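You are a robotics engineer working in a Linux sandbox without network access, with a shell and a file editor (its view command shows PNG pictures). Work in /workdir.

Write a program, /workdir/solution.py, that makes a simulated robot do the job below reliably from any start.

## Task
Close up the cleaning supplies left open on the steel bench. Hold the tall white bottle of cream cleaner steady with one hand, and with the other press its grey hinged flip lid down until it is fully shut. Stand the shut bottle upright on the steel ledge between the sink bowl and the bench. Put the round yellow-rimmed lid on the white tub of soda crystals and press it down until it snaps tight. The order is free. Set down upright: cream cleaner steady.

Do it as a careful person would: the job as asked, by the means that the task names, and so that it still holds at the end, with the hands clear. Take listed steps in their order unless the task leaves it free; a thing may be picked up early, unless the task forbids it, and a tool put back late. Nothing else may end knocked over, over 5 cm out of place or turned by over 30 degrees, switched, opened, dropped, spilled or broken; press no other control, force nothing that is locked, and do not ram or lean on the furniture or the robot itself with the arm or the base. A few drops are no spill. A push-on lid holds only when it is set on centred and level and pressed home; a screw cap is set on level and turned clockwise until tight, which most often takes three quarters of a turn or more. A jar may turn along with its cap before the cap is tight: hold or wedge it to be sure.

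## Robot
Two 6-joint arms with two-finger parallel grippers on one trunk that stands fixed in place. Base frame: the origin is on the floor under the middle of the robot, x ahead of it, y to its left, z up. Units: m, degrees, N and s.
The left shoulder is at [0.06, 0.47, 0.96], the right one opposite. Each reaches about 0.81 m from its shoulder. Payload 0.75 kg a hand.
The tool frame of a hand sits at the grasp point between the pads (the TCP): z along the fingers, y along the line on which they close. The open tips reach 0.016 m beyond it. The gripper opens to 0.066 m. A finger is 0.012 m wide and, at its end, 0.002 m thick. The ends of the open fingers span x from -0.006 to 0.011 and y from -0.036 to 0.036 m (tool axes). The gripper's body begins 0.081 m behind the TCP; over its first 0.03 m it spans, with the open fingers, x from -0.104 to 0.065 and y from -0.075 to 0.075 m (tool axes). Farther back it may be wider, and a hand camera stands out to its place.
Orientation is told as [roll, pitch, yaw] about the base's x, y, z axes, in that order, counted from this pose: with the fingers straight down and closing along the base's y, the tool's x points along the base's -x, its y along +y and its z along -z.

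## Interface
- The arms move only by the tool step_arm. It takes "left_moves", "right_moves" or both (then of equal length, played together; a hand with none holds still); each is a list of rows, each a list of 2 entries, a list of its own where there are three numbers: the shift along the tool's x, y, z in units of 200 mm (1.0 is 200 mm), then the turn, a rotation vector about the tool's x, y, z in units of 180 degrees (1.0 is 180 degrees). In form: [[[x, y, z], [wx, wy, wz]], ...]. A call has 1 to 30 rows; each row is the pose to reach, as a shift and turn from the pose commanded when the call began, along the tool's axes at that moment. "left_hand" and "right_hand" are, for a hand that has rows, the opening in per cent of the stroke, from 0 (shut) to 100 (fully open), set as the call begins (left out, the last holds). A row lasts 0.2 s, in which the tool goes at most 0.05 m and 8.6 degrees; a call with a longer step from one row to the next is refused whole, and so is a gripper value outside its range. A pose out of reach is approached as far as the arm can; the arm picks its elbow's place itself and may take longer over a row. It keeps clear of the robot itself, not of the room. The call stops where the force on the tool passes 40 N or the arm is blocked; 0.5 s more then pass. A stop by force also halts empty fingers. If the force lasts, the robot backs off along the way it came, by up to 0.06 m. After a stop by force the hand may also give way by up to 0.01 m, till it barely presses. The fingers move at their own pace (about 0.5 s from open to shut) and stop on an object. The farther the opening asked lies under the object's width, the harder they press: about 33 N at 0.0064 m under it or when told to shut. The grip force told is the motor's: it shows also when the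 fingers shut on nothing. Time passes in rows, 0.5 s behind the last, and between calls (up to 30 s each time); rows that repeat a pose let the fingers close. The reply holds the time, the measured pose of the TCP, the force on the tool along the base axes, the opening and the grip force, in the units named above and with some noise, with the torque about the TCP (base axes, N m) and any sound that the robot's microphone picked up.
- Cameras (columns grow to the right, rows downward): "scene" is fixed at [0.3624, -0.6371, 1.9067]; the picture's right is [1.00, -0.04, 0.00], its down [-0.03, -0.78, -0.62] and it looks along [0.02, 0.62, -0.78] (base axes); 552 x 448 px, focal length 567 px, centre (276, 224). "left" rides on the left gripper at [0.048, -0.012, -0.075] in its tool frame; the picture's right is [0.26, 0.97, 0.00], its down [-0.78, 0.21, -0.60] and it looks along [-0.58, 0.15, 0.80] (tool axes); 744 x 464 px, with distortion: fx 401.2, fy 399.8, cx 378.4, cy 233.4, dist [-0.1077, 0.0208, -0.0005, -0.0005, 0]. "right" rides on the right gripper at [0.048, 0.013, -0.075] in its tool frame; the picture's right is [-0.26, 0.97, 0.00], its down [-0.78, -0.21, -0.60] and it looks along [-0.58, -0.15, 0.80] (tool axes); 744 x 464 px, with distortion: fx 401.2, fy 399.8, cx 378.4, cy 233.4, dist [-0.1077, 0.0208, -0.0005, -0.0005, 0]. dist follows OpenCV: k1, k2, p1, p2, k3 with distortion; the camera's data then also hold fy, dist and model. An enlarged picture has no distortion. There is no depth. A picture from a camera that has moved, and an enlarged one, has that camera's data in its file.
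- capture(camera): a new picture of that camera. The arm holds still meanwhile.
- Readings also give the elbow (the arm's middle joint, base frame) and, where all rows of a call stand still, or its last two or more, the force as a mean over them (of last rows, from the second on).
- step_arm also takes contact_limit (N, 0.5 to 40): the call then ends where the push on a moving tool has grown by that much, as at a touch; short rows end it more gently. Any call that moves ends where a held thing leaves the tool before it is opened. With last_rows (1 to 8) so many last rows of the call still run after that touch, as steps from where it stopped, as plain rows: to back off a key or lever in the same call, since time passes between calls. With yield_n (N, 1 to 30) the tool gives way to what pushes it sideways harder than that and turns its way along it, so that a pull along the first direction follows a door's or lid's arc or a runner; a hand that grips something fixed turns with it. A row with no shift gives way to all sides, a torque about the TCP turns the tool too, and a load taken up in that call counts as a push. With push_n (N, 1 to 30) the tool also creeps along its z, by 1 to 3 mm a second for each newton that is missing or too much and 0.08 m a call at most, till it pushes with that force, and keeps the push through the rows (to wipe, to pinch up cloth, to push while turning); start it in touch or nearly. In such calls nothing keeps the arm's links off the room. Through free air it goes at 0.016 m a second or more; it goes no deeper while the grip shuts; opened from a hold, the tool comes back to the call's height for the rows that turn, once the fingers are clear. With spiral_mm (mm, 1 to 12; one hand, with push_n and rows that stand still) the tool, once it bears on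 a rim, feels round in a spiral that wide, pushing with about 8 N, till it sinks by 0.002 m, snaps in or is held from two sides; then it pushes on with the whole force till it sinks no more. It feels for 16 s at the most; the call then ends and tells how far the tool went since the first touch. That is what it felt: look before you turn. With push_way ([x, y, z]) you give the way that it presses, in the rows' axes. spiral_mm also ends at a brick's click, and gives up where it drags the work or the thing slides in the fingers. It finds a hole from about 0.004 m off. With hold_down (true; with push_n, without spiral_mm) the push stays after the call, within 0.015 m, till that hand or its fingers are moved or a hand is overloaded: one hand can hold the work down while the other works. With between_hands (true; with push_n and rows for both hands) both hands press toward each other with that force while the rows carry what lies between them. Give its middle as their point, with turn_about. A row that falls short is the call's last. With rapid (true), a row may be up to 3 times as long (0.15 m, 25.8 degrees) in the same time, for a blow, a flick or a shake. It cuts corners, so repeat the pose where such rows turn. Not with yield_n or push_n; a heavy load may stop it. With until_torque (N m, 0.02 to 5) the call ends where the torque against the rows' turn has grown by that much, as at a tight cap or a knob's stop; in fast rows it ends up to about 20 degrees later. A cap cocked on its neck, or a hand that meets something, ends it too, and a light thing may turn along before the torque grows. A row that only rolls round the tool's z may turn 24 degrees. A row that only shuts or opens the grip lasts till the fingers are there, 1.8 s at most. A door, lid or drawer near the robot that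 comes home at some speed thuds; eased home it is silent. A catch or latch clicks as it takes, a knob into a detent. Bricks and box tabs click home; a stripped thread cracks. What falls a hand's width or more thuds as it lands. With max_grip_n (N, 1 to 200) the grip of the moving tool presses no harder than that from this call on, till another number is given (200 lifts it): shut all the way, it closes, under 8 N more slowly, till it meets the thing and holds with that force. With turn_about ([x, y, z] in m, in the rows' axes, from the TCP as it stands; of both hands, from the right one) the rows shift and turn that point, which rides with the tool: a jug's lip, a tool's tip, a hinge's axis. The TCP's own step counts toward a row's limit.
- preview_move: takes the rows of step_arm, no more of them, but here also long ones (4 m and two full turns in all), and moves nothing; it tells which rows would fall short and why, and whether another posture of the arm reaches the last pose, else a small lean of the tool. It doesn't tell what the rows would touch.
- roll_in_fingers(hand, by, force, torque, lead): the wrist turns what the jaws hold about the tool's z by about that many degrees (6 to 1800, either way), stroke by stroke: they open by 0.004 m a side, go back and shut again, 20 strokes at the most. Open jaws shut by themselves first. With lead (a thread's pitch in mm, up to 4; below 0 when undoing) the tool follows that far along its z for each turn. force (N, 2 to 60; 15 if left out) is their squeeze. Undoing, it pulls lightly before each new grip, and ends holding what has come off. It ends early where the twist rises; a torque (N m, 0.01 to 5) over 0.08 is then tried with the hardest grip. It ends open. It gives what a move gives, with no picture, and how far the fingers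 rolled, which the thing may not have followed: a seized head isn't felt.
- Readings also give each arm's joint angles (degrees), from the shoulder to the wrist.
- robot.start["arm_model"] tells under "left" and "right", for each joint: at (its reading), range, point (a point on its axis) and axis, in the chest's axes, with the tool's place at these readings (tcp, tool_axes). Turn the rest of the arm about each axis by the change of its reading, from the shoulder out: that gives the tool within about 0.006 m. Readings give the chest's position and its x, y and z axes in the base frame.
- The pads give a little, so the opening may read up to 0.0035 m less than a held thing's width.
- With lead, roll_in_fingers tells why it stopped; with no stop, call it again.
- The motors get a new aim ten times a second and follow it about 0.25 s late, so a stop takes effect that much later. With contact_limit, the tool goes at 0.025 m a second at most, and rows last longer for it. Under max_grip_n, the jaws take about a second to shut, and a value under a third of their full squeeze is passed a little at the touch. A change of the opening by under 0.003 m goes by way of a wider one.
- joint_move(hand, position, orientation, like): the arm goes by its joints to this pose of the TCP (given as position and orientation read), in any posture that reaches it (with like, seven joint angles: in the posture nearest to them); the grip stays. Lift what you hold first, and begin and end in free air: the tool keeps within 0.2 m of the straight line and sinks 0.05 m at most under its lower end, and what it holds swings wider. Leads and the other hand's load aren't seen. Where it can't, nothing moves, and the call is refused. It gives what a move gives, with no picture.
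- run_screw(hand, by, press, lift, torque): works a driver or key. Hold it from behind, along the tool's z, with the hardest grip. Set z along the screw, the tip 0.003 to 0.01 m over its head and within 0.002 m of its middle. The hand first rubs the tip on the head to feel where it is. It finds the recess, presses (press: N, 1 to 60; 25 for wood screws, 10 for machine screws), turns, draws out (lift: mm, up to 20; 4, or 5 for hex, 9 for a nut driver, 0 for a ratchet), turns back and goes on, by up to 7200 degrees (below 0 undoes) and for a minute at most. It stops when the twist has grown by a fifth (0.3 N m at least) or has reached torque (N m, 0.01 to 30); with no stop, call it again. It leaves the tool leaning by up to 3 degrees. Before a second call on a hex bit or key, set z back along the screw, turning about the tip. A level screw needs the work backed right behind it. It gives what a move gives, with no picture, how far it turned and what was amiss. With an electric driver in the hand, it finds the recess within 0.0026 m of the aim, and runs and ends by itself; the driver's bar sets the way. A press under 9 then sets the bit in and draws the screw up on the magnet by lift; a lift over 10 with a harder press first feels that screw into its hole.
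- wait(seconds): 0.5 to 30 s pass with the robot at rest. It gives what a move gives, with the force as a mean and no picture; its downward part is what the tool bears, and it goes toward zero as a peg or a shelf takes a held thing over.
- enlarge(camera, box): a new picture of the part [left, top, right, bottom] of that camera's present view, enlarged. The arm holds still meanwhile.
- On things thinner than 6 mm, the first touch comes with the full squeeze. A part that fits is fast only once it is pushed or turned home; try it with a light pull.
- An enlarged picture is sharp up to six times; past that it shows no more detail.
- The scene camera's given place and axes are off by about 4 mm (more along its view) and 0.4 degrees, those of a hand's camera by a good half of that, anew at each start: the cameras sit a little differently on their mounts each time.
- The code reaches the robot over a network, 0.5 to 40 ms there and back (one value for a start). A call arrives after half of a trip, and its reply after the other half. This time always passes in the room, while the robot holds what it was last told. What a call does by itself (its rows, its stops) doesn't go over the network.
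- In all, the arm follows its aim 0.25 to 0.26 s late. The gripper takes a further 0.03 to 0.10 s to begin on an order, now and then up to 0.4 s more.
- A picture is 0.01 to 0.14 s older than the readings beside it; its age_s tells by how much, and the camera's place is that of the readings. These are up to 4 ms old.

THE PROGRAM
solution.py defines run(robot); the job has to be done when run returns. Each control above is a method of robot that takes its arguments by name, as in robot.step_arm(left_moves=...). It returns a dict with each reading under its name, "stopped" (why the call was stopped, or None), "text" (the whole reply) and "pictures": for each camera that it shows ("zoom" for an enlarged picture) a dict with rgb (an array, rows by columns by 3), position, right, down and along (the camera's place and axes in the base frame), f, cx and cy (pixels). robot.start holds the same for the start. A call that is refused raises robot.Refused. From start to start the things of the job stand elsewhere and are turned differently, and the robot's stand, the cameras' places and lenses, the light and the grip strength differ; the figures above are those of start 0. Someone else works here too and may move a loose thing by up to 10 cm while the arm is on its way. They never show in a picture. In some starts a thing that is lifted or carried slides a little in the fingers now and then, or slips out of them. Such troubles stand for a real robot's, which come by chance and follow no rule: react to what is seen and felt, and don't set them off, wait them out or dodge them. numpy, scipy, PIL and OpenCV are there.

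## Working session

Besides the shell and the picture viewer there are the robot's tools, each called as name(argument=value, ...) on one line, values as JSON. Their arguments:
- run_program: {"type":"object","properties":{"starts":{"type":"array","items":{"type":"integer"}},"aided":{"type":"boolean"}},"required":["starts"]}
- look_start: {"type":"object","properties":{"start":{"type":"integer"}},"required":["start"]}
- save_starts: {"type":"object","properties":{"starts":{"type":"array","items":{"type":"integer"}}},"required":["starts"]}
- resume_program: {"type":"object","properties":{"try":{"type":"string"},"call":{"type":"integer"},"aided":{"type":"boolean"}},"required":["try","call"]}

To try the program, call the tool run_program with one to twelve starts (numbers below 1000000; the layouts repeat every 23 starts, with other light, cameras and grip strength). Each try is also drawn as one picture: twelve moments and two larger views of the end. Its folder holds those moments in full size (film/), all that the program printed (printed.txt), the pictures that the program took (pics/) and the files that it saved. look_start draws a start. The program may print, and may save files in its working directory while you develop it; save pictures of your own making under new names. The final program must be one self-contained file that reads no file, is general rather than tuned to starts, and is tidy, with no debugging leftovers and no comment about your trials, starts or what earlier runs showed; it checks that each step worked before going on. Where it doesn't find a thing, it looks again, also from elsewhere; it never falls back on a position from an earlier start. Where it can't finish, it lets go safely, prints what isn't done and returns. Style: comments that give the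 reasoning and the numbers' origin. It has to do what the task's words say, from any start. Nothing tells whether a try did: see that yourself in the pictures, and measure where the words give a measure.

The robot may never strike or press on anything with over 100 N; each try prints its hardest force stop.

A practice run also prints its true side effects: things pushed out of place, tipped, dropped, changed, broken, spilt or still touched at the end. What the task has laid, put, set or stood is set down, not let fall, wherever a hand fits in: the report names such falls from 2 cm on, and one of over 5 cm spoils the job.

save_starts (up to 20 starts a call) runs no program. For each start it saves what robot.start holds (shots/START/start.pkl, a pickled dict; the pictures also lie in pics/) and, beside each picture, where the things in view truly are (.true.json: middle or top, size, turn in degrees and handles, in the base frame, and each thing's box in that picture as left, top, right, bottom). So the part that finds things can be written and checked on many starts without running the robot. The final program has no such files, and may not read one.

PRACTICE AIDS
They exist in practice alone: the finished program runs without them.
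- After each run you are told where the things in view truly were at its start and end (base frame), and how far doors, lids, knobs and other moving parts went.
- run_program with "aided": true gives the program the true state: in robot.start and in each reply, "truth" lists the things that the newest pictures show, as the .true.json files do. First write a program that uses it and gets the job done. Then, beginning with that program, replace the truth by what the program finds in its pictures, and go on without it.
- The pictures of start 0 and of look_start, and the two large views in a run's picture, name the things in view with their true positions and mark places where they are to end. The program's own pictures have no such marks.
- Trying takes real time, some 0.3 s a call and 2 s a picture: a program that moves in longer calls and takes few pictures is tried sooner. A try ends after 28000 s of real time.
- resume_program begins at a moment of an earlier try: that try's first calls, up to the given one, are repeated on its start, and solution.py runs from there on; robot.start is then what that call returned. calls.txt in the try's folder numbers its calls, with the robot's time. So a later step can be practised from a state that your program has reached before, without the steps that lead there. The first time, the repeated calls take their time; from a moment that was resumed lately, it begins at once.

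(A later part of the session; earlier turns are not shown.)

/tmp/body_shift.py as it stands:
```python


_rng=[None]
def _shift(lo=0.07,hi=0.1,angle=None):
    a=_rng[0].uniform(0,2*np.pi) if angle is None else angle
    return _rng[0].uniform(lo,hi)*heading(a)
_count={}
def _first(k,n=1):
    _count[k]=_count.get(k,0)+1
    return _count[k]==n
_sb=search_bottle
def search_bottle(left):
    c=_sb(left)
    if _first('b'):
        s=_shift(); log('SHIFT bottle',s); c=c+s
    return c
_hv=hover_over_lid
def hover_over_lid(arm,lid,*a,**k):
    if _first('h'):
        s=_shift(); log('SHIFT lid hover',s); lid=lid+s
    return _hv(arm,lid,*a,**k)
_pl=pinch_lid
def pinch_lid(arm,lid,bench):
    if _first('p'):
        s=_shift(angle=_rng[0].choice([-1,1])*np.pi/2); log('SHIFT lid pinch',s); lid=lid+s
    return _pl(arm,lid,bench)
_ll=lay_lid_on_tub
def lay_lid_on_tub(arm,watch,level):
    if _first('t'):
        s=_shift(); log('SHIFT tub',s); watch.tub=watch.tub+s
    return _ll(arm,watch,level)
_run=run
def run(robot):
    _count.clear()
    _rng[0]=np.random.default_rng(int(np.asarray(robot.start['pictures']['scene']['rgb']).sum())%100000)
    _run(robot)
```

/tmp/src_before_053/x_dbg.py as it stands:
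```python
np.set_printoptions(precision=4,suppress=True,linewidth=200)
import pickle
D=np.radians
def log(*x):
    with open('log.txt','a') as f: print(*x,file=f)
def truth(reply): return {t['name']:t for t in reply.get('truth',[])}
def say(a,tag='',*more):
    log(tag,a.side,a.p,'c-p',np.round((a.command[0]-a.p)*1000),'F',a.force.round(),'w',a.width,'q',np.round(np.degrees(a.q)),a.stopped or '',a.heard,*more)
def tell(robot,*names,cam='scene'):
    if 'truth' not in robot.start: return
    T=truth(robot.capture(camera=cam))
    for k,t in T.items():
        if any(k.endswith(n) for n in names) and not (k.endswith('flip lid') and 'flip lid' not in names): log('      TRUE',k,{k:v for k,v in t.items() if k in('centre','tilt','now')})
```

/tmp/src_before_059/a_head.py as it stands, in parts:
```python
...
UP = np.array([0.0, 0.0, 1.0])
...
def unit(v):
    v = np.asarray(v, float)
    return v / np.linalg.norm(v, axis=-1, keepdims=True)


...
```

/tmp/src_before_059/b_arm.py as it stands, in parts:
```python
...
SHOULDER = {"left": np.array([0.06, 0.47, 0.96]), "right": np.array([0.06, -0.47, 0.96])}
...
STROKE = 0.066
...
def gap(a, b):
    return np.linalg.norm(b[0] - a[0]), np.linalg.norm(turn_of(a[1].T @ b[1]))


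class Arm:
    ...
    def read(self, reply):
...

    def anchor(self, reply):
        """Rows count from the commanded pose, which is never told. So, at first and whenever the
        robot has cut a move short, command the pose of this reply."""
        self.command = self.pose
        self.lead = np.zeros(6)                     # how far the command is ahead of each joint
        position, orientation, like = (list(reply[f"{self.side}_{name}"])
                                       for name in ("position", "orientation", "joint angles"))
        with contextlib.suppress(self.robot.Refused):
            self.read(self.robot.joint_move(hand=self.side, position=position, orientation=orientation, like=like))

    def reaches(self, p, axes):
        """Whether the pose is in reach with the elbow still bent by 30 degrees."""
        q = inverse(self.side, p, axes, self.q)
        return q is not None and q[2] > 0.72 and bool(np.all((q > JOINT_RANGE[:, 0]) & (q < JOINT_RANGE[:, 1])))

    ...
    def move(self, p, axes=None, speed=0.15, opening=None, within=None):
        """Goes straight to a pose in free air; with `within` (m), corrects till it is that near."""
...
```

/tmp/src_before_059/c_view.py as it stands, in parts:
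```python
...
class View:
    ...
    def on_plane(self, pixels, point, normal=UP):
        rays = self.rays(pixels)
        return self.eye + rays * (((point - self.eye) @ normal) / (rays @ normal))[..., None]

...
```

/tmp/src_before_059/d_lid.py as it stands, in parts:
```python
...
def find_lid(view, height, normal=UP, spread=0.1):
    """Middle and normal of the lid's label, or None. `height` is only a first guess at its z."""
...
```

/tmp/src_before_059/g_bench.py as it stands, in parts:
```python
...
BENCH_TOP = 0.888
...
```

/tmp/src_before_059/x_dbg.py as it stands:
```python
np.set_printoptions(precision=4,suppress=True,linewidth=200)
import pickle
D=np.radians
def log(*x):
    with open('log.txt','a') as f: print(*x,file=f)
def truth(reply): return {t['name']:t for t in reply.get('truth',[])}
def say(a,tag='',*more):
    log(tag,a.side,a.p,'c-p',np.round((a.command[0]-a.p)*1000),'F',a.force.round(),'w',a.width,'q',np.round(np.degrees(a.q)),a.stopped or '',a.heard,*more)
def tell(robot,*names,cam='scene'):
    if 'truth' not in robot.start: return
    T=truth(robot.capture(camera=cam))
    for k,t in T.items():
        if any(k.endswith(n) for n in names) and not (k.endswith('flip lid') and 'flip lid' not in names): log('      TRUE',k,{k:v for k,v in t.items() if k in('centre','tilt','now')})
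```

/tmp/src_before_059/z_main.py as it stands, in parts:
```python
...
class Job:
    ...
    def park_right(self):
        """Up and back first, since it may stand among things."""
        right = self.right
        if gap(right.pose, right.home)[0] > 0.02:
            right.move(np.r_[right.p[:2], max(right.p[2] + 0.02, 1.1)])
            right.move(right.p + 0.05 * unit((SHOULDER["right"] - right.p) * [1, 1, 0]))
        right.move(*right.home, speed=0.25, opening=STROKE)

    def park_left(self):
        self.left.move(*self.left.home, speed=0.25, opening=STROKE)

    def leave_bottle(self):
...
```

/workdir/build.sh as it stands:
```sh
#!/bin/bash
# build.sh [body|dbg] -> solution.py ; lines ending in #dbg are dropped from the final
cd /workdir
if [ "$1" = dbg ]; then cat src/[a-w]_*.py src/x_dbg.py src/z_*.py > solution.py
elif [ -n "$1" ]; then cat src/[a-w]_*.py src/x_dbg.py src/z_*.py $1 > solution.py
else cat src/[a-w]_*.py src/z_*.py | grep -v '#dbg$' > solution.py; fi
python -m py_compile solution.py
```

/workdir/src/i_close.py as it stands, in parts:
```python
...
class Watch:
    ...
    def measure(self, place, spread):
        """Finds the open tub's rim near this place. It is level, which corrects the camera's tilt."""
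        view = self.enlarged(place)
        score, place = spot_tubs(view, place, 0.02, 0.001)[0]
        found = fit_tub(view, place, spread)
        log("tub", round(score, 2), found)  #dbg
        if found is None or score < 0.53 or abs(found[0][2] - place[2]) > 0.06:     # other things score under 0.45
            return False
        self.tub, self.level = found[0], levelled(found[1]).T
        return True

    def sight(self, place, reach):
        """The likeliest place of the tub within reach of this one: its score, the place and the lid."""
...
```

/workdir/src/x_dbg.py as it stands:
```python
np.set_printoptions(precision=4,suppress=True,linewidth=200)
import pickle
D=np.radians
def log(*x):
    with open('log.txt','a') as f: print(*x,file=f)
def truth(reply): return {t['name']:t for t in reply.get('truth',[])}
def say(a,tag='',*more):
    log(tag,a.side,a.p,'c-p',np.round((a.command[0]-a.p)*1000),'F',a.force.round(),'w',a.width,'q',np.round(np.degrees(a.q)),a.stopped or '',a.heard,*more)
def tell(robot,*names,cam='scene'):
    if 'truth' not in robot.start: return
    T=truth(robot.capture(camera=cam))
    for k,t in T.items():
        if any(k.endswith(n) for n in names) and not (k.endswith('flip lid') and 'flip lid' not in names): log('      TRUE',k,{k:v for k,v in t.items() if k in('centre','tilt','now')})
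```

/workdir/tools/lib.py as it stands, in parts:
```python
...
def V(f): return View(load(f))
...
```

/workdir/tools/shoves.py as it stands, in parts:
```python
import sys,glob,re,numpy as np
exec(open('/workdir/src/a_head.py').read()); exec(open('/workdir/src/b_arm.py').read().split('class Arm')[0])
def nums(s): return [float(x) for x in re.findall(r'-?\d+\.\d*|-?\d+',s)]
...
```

```bash
cd /workdir && python - <<'EOF'
p='src/b_arm.py'
s=open(p).read()
old=s[s.index('    def anchor(self, reply):'):s.index('    def reaches(self')]
new='''    def swing(self, reply):
        """Goes by its joints to the pose and the posture that this reply tells; returns the new one."""
        position, orientation, like = (list(reply[f"{self.side}_{name}"])
                                       for name in ("position", "orientation", "joint angles"))
        reply = self.robot.joint_move(hand=self.side, position=position, orientation=orientation, like=like)
        self.read(reply)
        return reply

    def anchor(self, reply):
        """Rows count from the commanded pose, which is never told. So, at first and whenever the
        robot has cut a move short, command the pose of this reply."""
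        self.command = self.pose
        self.lead = np.zeros(6)                     # how far the command is ahead of each joint
        with contextlib.suppress(self.robot.Refused):
            self.swing(reply)

'''
s=s.replace(old,new)
open(p,'w').write(s)
p='src/z_main.py'
s=open(p).read()
old='''        if gap(right.pose, right.home)[0] > 0.02:
            right.move(np.r_[right.p[:2], max(right.p[2] + 0.02, 1.1)])
            right.move(right.p + 0.05 * unit((SHOULDER["right"] - right.p) * [1, 1, 0]))
        right.move(*right.home, speed=0.25, opening=STROKE)
'''
new='''        try:
            if gap(right.pose, right.home)[0] > 0.02:
                right.move(np.r_[right.p[:2], max(right.p[2] + 0.02, 1.1)])
                right.move(right.p + 0.05 * unit((SHOULDER["right"] - right.p) * [1, 1, 0]))
            right.move(*right.home, speed=0.25, opening=STROKE)
        except Trouble:                             # a straight way may bend the folded wrist to its end
            right.anchor(right.swing(self.robot.start))
'''
assert old in s
s=s.replace(old,new)
open(p,'w').write(s)
# keep the false lid place off the tub, as a real earlier place would be
p='/tmp/body_shift.py'
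s=open(p).read()
s=s.replace("s=_shift(); log('SHIFT lid hover',s); lid=lid+s","s=_shift(); s[1]=-abs(s[1]); log('SHIFT lid hover',s); lid=lid+s")
open(p,'w').write(s)
EOF
./build.sh /tmp/body_shift.py; sed -n '/^stands/,$p' runs/060_start14/log.txt | cut -c1-200 | sed -n 12,50p
```

```text
inset 15
SHIFT lid pinch [0.     0.0981 0.    ]
  lid [ 0.2927 -0.2956  0.8823] [4.5 0.1] 70
TROUBLE close_tub: Trouble("the tub's lid is not where it was")
  sight 0.02 0.81 [ 1. -1.]
  watch: lid None
tub 0.57 (array([ 0.3098, -0.2847,  0.9587]), array([-0.0043,  0.0157,  0.9999]))
  lid [ 0.2954 -0.276   0.8959] [ 0.4 -4.8] 205
edges [0.278] [0.2396]
inset 15
  lid [ 0.2894 -0.2976  0.8839] [ 4.5 -0.3] 220
  lid [ 0.2895 -0.2988  0.8845] [4.4 0.2] 188
at rim right [ 0.2398 -0.282   0.8874] c-p [1. 1. 4.] F [ -3.  11. -10.] w 0.0356 q [ 90.  12. 145. -68.  75.  66.]  heard: click [-0.1  0.1  0.5]
pinched right [ 0.2406 -0.282   0.8893] c-p [0. 1. 2.] F [-1.  8. -1.] w 0.0119 q [ 90.  12. 145. -68.  75.  66.]  heard: click
SHIFT tub [0.0008 0.0843 0.    ]
lifted right [ 0.3137 -0.3013  1.0452] c-p [-0. -1. 11.] F [ -1.  -0. -11.] w 0.0053 q [ 74.  -9. 142. -87.  87.  41.]  heard: click
  sight 0.02 0.15 [-20.  -5.]
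  sight 0.13 0.29 [-90. 110.]
  sight 0.02 0.32 [-88. 112.]
opened right [ 0.2466 -0.2847  0.8878] c-p [ 1. -0.  1.] F [-0. -1.  5.] w 0.066 q [ 88.  12. 146. -70.  74.  66.]  heard: click
TROUBLE close_tub: Trouble('the tub is no longer to be seen')
  sight 0.02 0.28 [-20. -20.]
  sight 0.13 0.32 [-34. -51.]
  sight 0.02 0.37 [-33. -48.]
tub 0.55 None
tub 0.84 (array([ 0.4676, -0.0398,  1.0014]), array([ 0.0027, -0.0074,  1.    ]))
  lid [ 0.3039 -0.2799  0.8956] [ 0.4 -4.9] 219
edges [0.27] [0.309]
inset 24
  lid [ 0.2973 -0.3019  0.8839] [ 4.4 -0.4] 233
  lid [ 0.2975 -0.3031  0.8844] [4.4 0.1] 180
at rim right [ 0.2471 -0.2857  0.8868] c-p [2. 0. 4.] F [ -2.  11. -10.] w 0.0359 q [ 88.  12. 146. -70.  74.  67.]  heard: click [-0.8  0.7 -0. ]
pinched right [ 0.2482 -0.2859  0.8884] c-p [1. 0. 2.] F [-2.  5.  0.] w 0.0124 q [ 88.  12. 146. -70.  74.  66.]  heard: click
lifted right [ 0.3204 -0.3067  1.0442] c-p [ 1.  1. 11.] F [ -0.   0. -11.] w 0.0051 q [ 72. -10. 143. -88.  85.  42.]  heard: click
  sight 0.02 0.77 [ 1. -1.]
  watch: lid (array([-29.4,  26.2,  49.1]), array([12.1,  0. ]), 173)
  sight 0.02 0.77 [ 0. -1.]
  watch: lid (array([-29. ,  27.9,  48.5]), array([12. , -0.1]), 170)
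  gap 38.2 miss [-2.2 25.4  0. ] bite 21.0
```

run_program(starts=[3,5,1,2,4,6,7,9])

```text
start 3: the program ran to its end; ended at 287 s after 194 calls; force stops 0; side effects: none; picture: runs/061_start3/film.png
truly, at the start (base frame, m): cream cleaner bottle middle [0.416, 0.089, 1.036], turned -179.0 degrees; cream cleaner flip lid middle [0.424, 0.079, 1.193], turned to 50.0 degrees (shut 0.0, open 165.0); sink ledge top [0.59, 0.295, 0.88], turned -90.0 degrees; soda crystals tub middle [0.37, -0.062, 0.942], turned -161.0 degrees; teaspoon middle [0.53, -0.535, 0.895], turned -88.0 degrees; lid middle [0.37, -0.23, 0.893], turned -90.0 degrees; dish brush middle [0.578, -0.43, 0.908], turned 86.0 degrees; cereal bowl middle [0.585, -0.68, 0.922], turned -90.0 degrees
truly, at the end (base frame, m): cream cleaner bottle middle [0.592, 0.274, 1.028], turned -151.0 degrees; cream cleaner flip lid middle [0.591, 0.274, 1.177], turned to -0.0 degrees (shut 0.0, open 165.0); soda crystals tub middle [0.372, -0.06, 0.942], turned -161.0 degrees; teaspoon middle [0.53, -0.535, 0.895], turned -88.0 degrees; cereal bowl middle [0.585, -0.68, 0.922], turned -90.0 degrees
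truly, parts that move: cream cleaner flip lid turns from 0 (shut) to 165 (open) degrees: 50 at the start, -0 to 50 on the way, -0 at the end; dish soap dispenser push pad slides from 0 (shut) to 12 (open) mm: -0 at the start, -0 to -0 on the way, -0 at the end; spray trigger turns from 0 (shut) to 20 (open) degrees: -0 at the start, -0 to -0 on the way, -0 at the end; tap lever turns from 0 (shut) to 38 (open) degrees: 0 at the start, 0 to 0 on the way, 0 at the end; tap spout turns from -55 (shut) to 55 (open) degrees: 0 at the start, 0 to 0 on the way, 0 at the end
close_tub: the tub's lid is not where it was
close_tub: the tub is no longer to be seen
All done.

start 5: the program ran to its end; ended at 206 s after 141 calls; force stops 0; side effects: none; picture: runs/061_start5/film.png
truly, at the start (base frame, m): cream cleaner bottle middle [0.396, 0.068, 1.036], turned -71.0 degrees; cream cleaner flip lid middle [0.403, 0.078, 1.193], turned to 50.0 degrees (shut 0.0, open 165.0); sink ledge top [0.69, 0.295, 0.88], turned -90.0 degrees; soda crystals tub middle [0.413, -0.092, 0.942], turned -5.0 degrees; lid middle [0.47, -0.23, 0.893], turned -90.0 degrees; teaspoon middle [0.63, -0.535, 0.895], turned -88.0 degrees
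truly, at the end (base frame, m): cream cleaner bottle middle [0.684, 0.29, 1.028], turned -36.0 degrees; cream cleaner flip lid middle [0.684, 0.289, 1.177], turned to -0.0 degrees (shut 0.0, open 165.0); soda crystals tub middle [0.416, -0.093, 0.942], turned -4.0 degrees
truly, parts that move: cream cleaner flip lid turns from 0 (shut) to 165 (open) degrees: 50 at the start, -0 to 50 on the way, -0 at the end; dish soap dispenser push pad slides from 0 (shut) to 12 (open) mm: -0 at the start, -0 to -0 on the way, -0 at the end; spray trigger turns from 0 (shut) to 20 (open) degrees: -0 at the start, -0 to -0 on the way, -0 at the end; tap spout turns from -55 (shut) to 55 (open) degrees: 0 at the start, 0 to 0 on the way, 0 at the end; glasswasher start button slides from 0 (shut) to 2 (open) mm: -0 at the start, -0 to -0 on the way, -0 at the end; top drawer slides from 0 (shut) to 420 (open) mm: 0 at the start, 0 to 0 on the way, 0 at the end; glasswasher program dial turns from 0 (shut) to 240 (open) degrees: 0 at the start, 0 to 0 on the way, 0 at the end
close_tub: the tub's lid is not where it was
All done.

start 1: the program ran to its end; ended at 202 s after 136 calls; force stops 0; side effects: none; picture: runs/061_start1/film.png
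truly, at the start (base frame, m): cream cleaner bottle middle [0.36, 0.032, 1.036], turned 147.0 degrees; cream cleaner flip lid middle [0.361, 0.02, 1.193], turned to 50.0 degrees (shut 0.0, open 165.0); sink ledge top [0.59, 0.245, 0.88], turned -90.0 degrees; soda crystals tub middle [0.389, -0.103, 0.942], turned 105.0 degrees; lid middle [0.37, -0.28, 0.893], turned -90.0 degrees; dish brush middle [0.578, -0.48, 0.908], turned 86.0 degrees; teaspoon middle [0.53, -0.585, 0.895], turned -88.0 degrees
truly, at the end (base frame, m): cream cleaner bottle middle [0.595, 0.232, 1.028], turned -180.0 degrees; cream cleaner flip lid middle [0.595, 0.233, 1.177], turned to -0.0 degrees (shut 0.0, open 165.0); soda crystals tub middle [0.391, -0.103, 0.942], turned 105.0 degrees; teaspoon middle [0.53, -0.585, 0.895], turned -88.0 degrees; cereal bowl middle [0.585, -0.73, 0.922], turned -90.0 degrees; folding stool middle [-0.001, 0.662, 0.518], turned -90.0 degrees
truly, parts that move: cream cleaner flip lid turns from 0 (shut) to 165 (open) degrees: 50 at the start, -0 to 50 on the way, -0 at the end; dish soap dispenser push pad slides from 0 (shut) to 12 (open) mm: -0 at the start, -0 to -0 on the way, -0 at the end; spray trigger turns from 0 (shut) to 20 (open) degrees: -0 at the start, -0 to -0 on the way, -0 at the end; tap lever turns from 0 (shut) to 38 (open) degrees: 0 at the start, 0 to 0 on the way, 0 at the end; tap spout turns from -55 (shut) to 55 (open) degrees: 0 at the start, 0 to 0 on the way, 0 at the end
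close_tub: the tub's lid is not where it was
All done.

start 2: the program ran to its end; ended at 205 s after 137 calls; force stops 0; side effects: none; picture: runs/061_start2/film.png
truly, at the start (base frame, m): cream cleaner bottle middle [0.441, 0.019, 1.036], turned -128.0 degrees; cream cleaner flip lid middle [0.453, 0.019, 1.193], turned to 50.0 degrees (shut 0.0, open 165.0); sink ledge top [0.64, 0.245, 0.88], turned -90.0 degrees; soda crystals tub middle [0.349, -0.135, 0.942], turned 0.0 degrees; lid middle [0.42, -0.28, 0.893], turned -90.0 degrees; teaspoon middle [0.58, -0.585, 0.895], turned -88.0 degrees; dish brush middle [0.628, -0.48, 0.908], turned 86.0 degrees
truly, at the end (base frame, m): cream cleaner bottle middle [0.645, 0.227, 1.028], turned -94.0 degrees; cream cleaner flip lid middle [0.644, 0.227, 1.177], turned to -0.0 degrees (shut 0.0, open 165.0); sink ledge top [0.64, 0.245, 0.88], turned -90.0 degrees; soda crystals tub middle [0.35, -0.134, 0.942], turned 0.0 degrees; teaspoon middle [0.58, -0.585, 0.895], turned -88.0 degrees
truly, parts that move: cream cleaner flip lid turns from 0 (shut) to 165 (open) degrees: 50 at the start, -0 to 50 on the way, -0 at the end; dish soap dispenser push pad slides from 0 (shut) to 12 (open) mm: -0 at the start, -0 to -0 on the way, -0 at the end; spray trigger turns from 0 (shut) to 20 (open) degrees: -0 at the start, -0 to -0 on the way, -0 at the end; tap spout turns from -55 (shut) to 55 (open) degrees: 0 at the start, 0 to 0 on the way, 0 at the end; glasswasher start button slides from 0 (shut) to 2 (open) mm: -0 at the start, -0 to -0 on the way, -0 at the end; top drawer slides from 0 (shut) to 420 (open) mm: 0 at the start, 0 to 0 on the way, 0 at the end; glasswasher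 program dial turns from 0 (shut) to 240 (open) degrees: 0 at the start, 0 to 0 on the way, 0 at the end; glasswasher power button slides from 0 (shut) to 2 (open) mm: -0 at the start, -0 to -0 on the way, -0 at the end
close_tub: the tub's lid is not where it was
All done.

start 4: the program ran to its end; ended at 208 s after 136 calls; force stops 0; side effects: none; picture: runs/061_start4/film.png
truly, at the start (base frame, m): cream cleaner bottle middle [0.4, 0.021, 1.036], turned -22.0 degrees; cream cleaner flip lid middle [0.397, 0.033, 1.193], turned to 50.0 degrees (shut 0.0, open 165.0); sink ledge top [0.59, 0.245, 0.88], turned -90.0 degrees; soda crystals tub middle [0.359, -0.134, 0.942], turned -109.0 degrees; lid middle [0.37, -0.28, 0.893], turned -90.0 degrees; teaspoon middle [0.53, -0.585, 0.895], turned -88.0 degrees; dish brush middle [0.578, -0.48, 0.908], turned 86.0 degrees
truly, at the end (base frame, m): cream cleaner bottle middle [0.584, 0.221, 1.028], turned -3.0 degrees; cream cleaner flip lid middle [0.585, 0.221, 1.177], turned to -0.0 degrees (shut 0.0, open 165.0); sink ledge top [0.59, 0.245, 0.88], turned -90.0 degrees; soda crystals tub middle [0.361, -0.133, 0.942], turned -109.0 degrees; teaspoon middle [0.53, -0.585, 0.895], turned -88.0 degrees; cereal bowl middle [0.585, -0.73, 0.922], turned -90.0 degrees
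truly, parts that move: cream cleaner flip lid turns from 0 (shut) to 165 (open) degrees: 50 at the start, -0 to 50 on the way, -0 at the end; dish soap dispenser push pad slides from 0 (shut) to 12 (open) mm: -0 at the start, -0 to -0 on the way, -0 at the end; spray trigger turns from 0 (shut) to 20 (open) degrees: -0 at the start, -0 to -0 on the way, -0 at the end; tap spout turns from -55 (shut) to 55 (open) degrees: 0 at the start, 0 to 0 on the way, 0 at the end; top drawer slides from 0 (shut) to 420 (open) mm: 0 at the start, 0 to 0 on the way, 0 at the end
close_tub: the tub's lid is not where it was
All done.

start 6: the program ran to its end; ended at 180 s after 130 calls; force stops 0; side effects: none; picture: runs/061_start6/film.png
truly, at the start (base frame, m): cream cleaner bottle middle [0.417, -0.013, 1.036], turned 132.0 degrees; cream cleaner flip lid middle [0.415, -0.025, 1.193], turned to 50.0 degrees (shut 0.0, open 165.0); sink ledge top [0.64, 0.195, 0.88], turned -90.0 degrees; soda crystals tub middle [0.395, -0.143, 0.942], turned -94.0 degrees; lid middle [0.42, -0.33, 0.893], turned -90.0 degrees; dish brush middle [0.628, -0.53, 0.908], turned 86.0 degrees; teaspoon middle [0.58, -0.635, 0.895], turned -88.0 degrees
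truly, at the end (base frame, m): cream cleaner bottle middle [0.632, 0.181, 1.028], turned 160.0 degrees; cream cleaner flip lid middle [0.632, 0.182, 1.177], turned to -0.0 degrees (shut 0.0, open 165.0); soda crystals tub middle [0.395, -0.143, 0.942], turned -94.0 degrees; folding stool middle [0.049, 0.612, 0.518], turned -90.0 degrees; teaspoon middle [0.58, -0.635, 0.895], turned -88.0 degrees
truly, parts that move: cream cleaner flip lid turns from 0 (shut) to 165 (open) degrees: 50 at the start, -0 to 50 on the way, -0 at the end; dish soap dispenser push pad slides from 0 (shut) to 12 (open) mm: -0 at the start, -0 to -0 on the way, -0 at the end; tap spout turns from -55 (shut) to 55 (open) degrees: 0 at the start, 0 to 0 on the way, 0 at the end; spray trigger turns from 0 (shut) to 20 (open) degrees: -0 at the start, -0 to -0 on the way, -0 at the end; top drawer slides from 0 (shut) to 420 (open) mm: 0 at the start, 0 to 0 on the way, 0 at the end; glasswasher program dial turns from 0 (shut) to 240 (open) degrees: 0 at the start, 0 to 0 on the way, 0 at the end; glasswasher start button slides from 0 (shut) to 2 (open) mm: -0 at the start, -0 to -0 on the way, -0 at the end
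All done.

start 7: the program ran to its end; ended at 231 s after 155 calls; force stops 0; side effects: none; picture: runs/061_start7/film.png
truly, at the start (base frame, m): cream cleaner bottle middle [0.485, 0.039, 1.036], turned 76.0 degrees; cream cleaner flip lid middle [0.474, 0.034, 1.193], turned to 50.0 degrees (shut 0.0, open 165.0); sink ledge top [0.69, 0.195, 0.88], turned -90.0 degrees; soda crystals tub middle [0.512, -0.161, 0.942], turned -109.0 degrees; lid middle [0.47, -0.33, 0.893], turned -90.0 degrees
truly, at the end (base frame, m): cream cleaner bottle middle [0.68, 0.2, 1.028], turned 98.0 degrees; cream cleaner flip lid middle [0.68, 0.2, 1.177], turned to -0.0 degrees (shut 0.0, open 165.0); soda crystals tub middle [0.514, -0.16, 0.942], turned -109.0 degrees; folding stool middle [0.099, 0.612, 0.518], turned -90.0 degrees
truly, parts that move: cream cleaner flip lid turns from 0 (shut) to 165 (open) degrees: 50 at the start, -0 to 50 on the way, -0 at the end; dish soap dispenser push pad slides from 0 (shut) to 12 (open) mm: -0 at the start, -0 to -0 on the way, -0 at the end; spray trigger turns from 0 (shut) to 20 (open) degrees: -0 at the start, -0 to -0 on the way, -0 at the end; tap lever turns from 0 (shut) to 38 (open) degrees: 0 at the start, 0 to 0 on the way, 0 at the end; tap spout turns from -55 (shut) to 55 (open) degrees: 0 at the start, 0 to 0 on the way, 0 at the end; glasswasher start button slides from 0 (shut) to 2 (open) mm: -0 at the start, -0 to -0 on the way, -0 at the end; top drawer slides from 0 (shut) to 420 (open) mm: 0 at the start, 0 to 0 on the way, 0 at the end; glasswasher program dial turns from 0 (shut) to 240 (open) degrees: 0 at the start, 0 to 0 on the way, 0 at the end
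close_tub: the tub's lid is not where it was
All done.

start 9: the program ran to its end; ended at 219 s after 160 calls; force stops 0; side effects: none; picture: runs/061_start9/film.png
truly, at the start (base frame, m): cream cleaner bottle middle [0.401, 0.096, 1.036], turned 52.0 degrees; cream cleaner flip lid middle [0.389, 0.096, 1.193], turned to 50.0 degrees (shut 0.0, open 165.0); sink ledge top [0.64, 0.245, 0.88], turned -90.0 degrees; soda crystals tub middle [0.411, -0.128, 0.942], turned 105.0 degrees; lid middle [0.42, -0.28, 0.893], turned -90.0 degrees; teaspoon middle [0.58, -0.585, 0.895], turned -88.0 degrees; dish brush middle [0.628, -0.48, 0.908], turned 86.0 degrees
truly, at the end (base frame, m): cream cleaner bottle middle [0.649, 0.256, 1.028], turned 92.0 degrees; cream cleaner flip lid middle [0.65, 0.256, 1.177], turned to -0.0 degrees (shut 0.0, open 165.0); soda crystals tub middle [0.412, -0.127, 0.942], turned 105.0 degrees; teaspoon middle [0.58, -0.585, 0.895], turned -88.0 degrees
truly, parts that move: cream cleaner flip lid turns from 0 (shut) to 165 (open) degrees: 50 at the start, -0 to 50 on the way, -0 at the end; dish soap dispenser push pad slides from 0 (shut) to 12 (open) mm: -0 at the start, -0 to -0 on the way, -0 at the end; spray trigger turns from 0 (shut) to 20 (open) degrees: -0 at the start, -0 to -0 on the way, -0 at the end; tap lever turns from 0 (shut) to 38 (open) degrees: 0 at the start, 0 to 0 on the way, 0 at the end; tap spout turns from -55 (shut) to 55 (open) degrees: 0 at the start, 0 to 0 on the way, 0 at the end; glasswasher program dial turns from 0 (shut) to 240 (open) degrees: 0 at the start, 0 to 0 on the way, 0 at the end; top drawer slides from 0 (shut) to 420 (open) mm: 0 at the start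, 0 to 0 on the way, 0 at the end; glasswasher start button slides from 0 (shut) to 2 (open) mm: -0 at the start, -0 to -0 on the way, -0 at the end
close_tub: the tub's lid is not where it was
All done.
```

```bash
cd /workdir && sed -n '/^stands/,$p' runs/061_start3/log.txt | cut -c1-200 | sed -n 10,42p; grep -h "^tub " runs/06[01]_*/log.txt | sort | head -12; cat tools/lib.py; ls runs/060_start14/pics | tail -42 | tr '\n' ' '
```

```text
  lid [ 0.257  -0.2232  0.8955] [-0.6 -3.2] 185
edges [0.232] [0.463]
inset 21
SHIFT lid pinch [ 0.     -0.0768  0.    ]
  lid [ 0.2536 -0.2309  0.8879] [3.9 0.5] 229
TROUBLE close_tub: Trouble("the tub's lid is not where it was")
!! ['right hand out of reach, approached as far as the arm can: row 2 (row 2: joint 5 at its end (1 is at the shoulder); short by 0.022 m and 0.0 degrees)']
  sight 0.02 0.65 [ 0. -1.]
  watch: lid None
tub 0.86 (array([ 0.3728, -0.0673,  0.9934]), array([-0.0064, -0.0005,  1.    ]))
  lid [ 0.2576 -0.2239  0.8948] [-0.6 -3.3] 185
edges [0.23] [0.4587]
inset 22
  lid [ 0.2545 -0.2301  0.8882] [3.7 0.9] 232
  lid [ 0.255  -0.23    0.8883] [3.5 1.3] 202
at rim right [ 0.2045 -0.2172  0.891 ] c-p [1. 1. 7.] F [-3. 11. -8.] w 0.0356 q [ 98.  18. 134. -64.  80.  61.]  heard: click [0.3 0.5 0.2]
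pinched right [ 0.2054 -0.2161  0.8931] c-p [ 0. -0.  5.] F [-2.  6.  0.] w 0.0127 q [ 98.  17. 134. -64.  80.  61.]  heard: click
SHIFT tub [ 0.0783 -0.0352  0.    ]
lifted right [ 0.2796 -0.23    1.0494] c-p [ 1.  0. 12.] F [-1. -0. -9.] w 0.005 q [ 85.  -1. 133. -84.  92.  40.]  heard: click
  sight 0.02 0.24 [-3.  8.]
  sight 0.13 0.31 [54. 54.]
  sight 0.02 0.36 [54. 54.]
opened right [ 0.2125 -0.2172  0.8913] c-p [ 0. -1.  2.] F [0. 0. 5.] w 0.0659 q [ 96.  18. 135. -66.  79.  61.]  heard: click
TROUBLE close_tub: Trouble('the tub is no longer to be seen')
  sight 0.02 0.16 [-2. -2.]
  sight 0.13 0.34 [-78.  35.]
  sight 0.02 0.65 [-78.  35.]
  watch: lid None
tub 0.87 (array([ 0.3728, -0.0673,  0.9936]), array([-0.0064, -0.0002,  1.    ]))
  lid [ 0.2609 -0.222   0.8952] [-0.7 -3.1] 182
edges [0.23] [0.4887]
inset 25
  lid [ 0.2585 -0.2293  0.8882] [3.6 0.9] 232
tub 0.55 None
tub 0.57 (array([ 0.3098, -0.2847,  0.9587]), array([-0.0043,  0.0157,  0.9999]))
tub 0.75 (array([ 0.3929, -0.1466,  0.9986]), array([ 0.0001, -0.0017,  1.    ]))
tub 0.84 (array([ 0.4054, -0.1136,  0.9847]), array([ 0.001 , -0.0117,  0.9999]))
tub 0.84 (array([ 0.4676, -0.0398,  1.0014]), array([ 0.0027, -0.0074,  1.    ]))
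tub 0.85 (array([ 0.3727, -0.0674,  0.9938]), array([-0.006 ,  0.0002,  1.    ]))
tub 0.85 (array([ 0.3727, -0.0675,  0.994 ]), array([-0.006 ,  0.0005,  1.    ]))
tub 0.85 (array([ 0.4675, -0.0398,  1.0015]), array([ 0.0032, -0.0081,  1.    ]))
tub 0.86 (array([ 0.3728, -0.0673,  0.9934]), array([-0.0064, -0.0005,  1.    ]))
tub 0.86 (array([ 0.3728, -0.0673,  0.9935]), array([-0.0063, -0.0005,  1.    ]))
tub 0.86 (array([ 0.3728, -0.0673,  0.9935]), array([-0.0066, -0.0003,  1.    ]))
tub 0.87 (array([ 0.3728, -0.0673,  0.9936]), array([-0.0064, -0.0002,  1.    ]))
import glob,sys,re,ast,time
sys.path.insert(0,'/workdir/tools')
from geo import load,truth as truth_of
for f in sorted(glob.glob('/workdir/src/[a-w]_*.py')): exec(open(f).read())
np.set_printoptions(precision=4,suppress=True,linewidth=200)
def V(f): return View(load(f))
def save(name,ims,cols):
    h=max(i.shape[0] for i in ims); w=max(i.shape[1] for i in ims)
    rows=(len(ims)+cols-1)//cols; W=np.zeros((rows*h,cols*w,3),np.uint8)
    for k,i in enumerate(ims):
        i=np.clip(i,0,255).astype(np.uint8)
        if i.ndim==2: i=np.dstack([i]*3)
        W[k//cols*h:k//cols*h+i.shape[0],k%cols*w:k%cols*w+i.shape[1]]=i
    cv2.imwrite(name,W[...,::-1])
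def dots(im,px,col=(255,0,0),r=1):
    for p in np.reshape(px,(-1,2)): cv2.circle(im,(int(round(p[0]*16)),int(round(p[1]*16))),r*16,col,-1,cv2.LINE_AA,4)
119_zoom.json 119_zoom.png 120_zoom.json 120_zoom.png 121_zoom.json 121_zoom.png 136_zoom.json 136_zoom.png 137_zoom.json 137_zoom.png 138_zoom.json 138_zoom.png 139_scene.json 139_scene.png 140_zoom.json 140_zoom.png 141_zoom.json 141_zoom.png 143_right.json 143_right.png 147_right.json 147_right.png 149_right.json 149_right.png 157_zoom.json 157_zoom.png 158_zoom.json 158_zoom.png 160_zoom.json 160_zoom.png 162_zoom.json 162_zoom.png 173_zoom.json 173_zoom.png 175_right.json 175_right.png 183_zoom.json 183_zoom.png 185_right.json 185_right.png 192_zoom.json 192_zoom.png 
```

```bash
cd /workdir && python - <<'EOF'
p='src/i_close.py'
s=open(p).read()
old='''        if found is None or score < 0.53 or abs(found[0][2] - place[2]) > 0.06:     # other things score under 0.45
            return False
'''
new='''        if found is None or score < 0.53 or abs(found[0][2] - place[2]) > 0.06:     # other things score under 0.45
            return False
        lid = find_lid(view, BENCH_TOP)             # but for the lid, which has a bright rim and a blue band too
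        if lid is not None and np.linalg.norm(np.cross(unit(place - view.eye), lid[0] - view.eye)) < 0.025:
            return False
'''
assert old in s
s=s.replace(old,new)
open(p,'w').write(s)
EOF
cat > /tmp/t_measure.py <<'EOF'
exec(open('/workdir/tools/lib.py').read())
import os
def log(*a): pass
class W(Watch):
    def enlarged(self, place, reach=0.1): return self.v
n=0
for d in ['060_start14']+[os.path.basename(x) for x in sorted(glob.glob('/workdir/runs/05[89]_*'))]:
    files=sorted(glob.glob(f'/workdir/runs/{d}/pics/*.png'),key=lambda f:int(os.path.basename(f).split('_')[0]))
    for k,f in enumerate(files):
        if f.endswith('_scene.png') and k+1<len(files) and files[k+1].endswith('_zoom.png'):
            j=k+1
            while j<len(files) and files[j].endswith('_zoom.png'):
                w=W(None,None); w.v=V(files[j])
                place=w.v.on_plane((w.v.size-1)/2,0.97*UP)+0.025*UP
                t=time.time(); ok=w.measure(place,0.007)
                print(d,os.path.basename(files[j]),ok,w.tub,round(time.time()-t,1)); j+=1
EOF
python /tmp/t_measure.py
```

```text
060_start14 075_zoom.png True [ 0.4675 -0.0398  1.0014] 0.1
060_start14 103_zoom.png False None 0.1
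060_start14 140_zoom.png False None 0.1
060_start14 141_zoom.png True [ 0.4676 -0.0397  1.0013] 0.1
058_start1121 076_zoom.png True [ 0.4759 -0.2021  0.9968] 0.1
058_start1122 015_zoom.png False None 0.1
058_start1122 016_zoom.png False None 0.1
058_start1122 017_zoom.png False None 0.1
058_start1122 107_zoom.png True [ 0.3562 -0.1472  0.9998] 0.1
058_start1123 016_zoom.png True [ 0.3841 -0.1094  1.0025] 0.3
058_start1123 107_zoom.png True [ 0.3841 -0.1094  1.0025] 0.3
058_start1124 082_zoom.png True [ 0.4867 -0.0885  0.9875] 0.1
058_start1125 075_zoom.png True [ 0.4237 -0.1834  0.9925] 0.2
058_start1126 016_zoom.png False None 0.1
058_start1126 017_zoom.png False None 0.1
058_start1126 018_zoom.png False None 0.1
058_start1126 191_zoom.png True [ 0.3974 -0.1231  0.9922] 0.1
058_start1127 080_zoom.png True [ 0.5303 -0.1573  1.0004] 0.1
058_start1128 075_zoom.png True [ 0.3784 -0.1011  0.9972] 0.1
058_start1129 079_zoom.png True [ 0.3485 -0.1414  0.9982] 0.1
058_start1130 015_zoom.png True [ 0.3742 -0.0604  1.0016] 0.3
058_start1130 102_zoom.png True [ 0.3738 -0.0598  1.0023] 0.3
058_start1131 075_zoom.png True [ 0.3557 -0.1283  0.9969] 0.1
058_start1132 077_zoom.png True [ 0.4173 -0.0884  0.9977] 0.3
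059_start1126 016_zoom.png True [ 0.3974 -0.1231  0.9921] 0.1
059_start1126 102_zoom.png True [ 0.3974 -0.1232  0.992 ] 0.1
059_start123 016_zoom.png True [ 0.4597 -0.1147  1.0008] 0.2
059_start123 107_zoom.png True [ 0.4599 -0.1152  1.0003] 0.2
059_start125 016_zoom.png True [ 0.4482 -0.1154  0.9907] 0.1
059_start125 104_zoom.png True [ 0.4482 -0.1155  0.9908] 0.1
059_start133 016_zoom.png True [ 0.3536 -0.1442  0.9949] 0.2
059_start133 106_zoom.png True [ 0.3537 -0.1444  0.9946] 0.2
059_start134 016_zoom.png True [ 0.3884 -0.1031  1.0018] 0.2
059_start134 156_zoom.png True [ 0.3879 -0.1035  1.0019] 0.2
059_start137 016_zoom.png True [ 0.3798 -0.1259  0.9937] 0.2
059_start137 101_zoom.png True [ 0.3798 -0.126   0.9936] 0.2
059_start160 016_zoom.png True [ 0.3956 -0.1262  1.0001] 0.1
059_start160 108_zoom.png True [ 0.3955 -0.1263  1.0003] 0.1
059_start183 016_zoom.png True [ 0.3927 -0.1237  0.9926] 0.2
059_start183 100_zoom.png True [ 0.3927 -0.1239  0.9924] 0.2
```

```bash
cd /workdir && ./build.sh && python tools/unused.py && grep -c "dbg" solution.py; md5sum solution.py; cp solution.py /tmp/final_v1.py
```

```text
long lines [] lines 1613
0
9f8167428bed2d9799e1cc7896ddb44f  solution.py
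```

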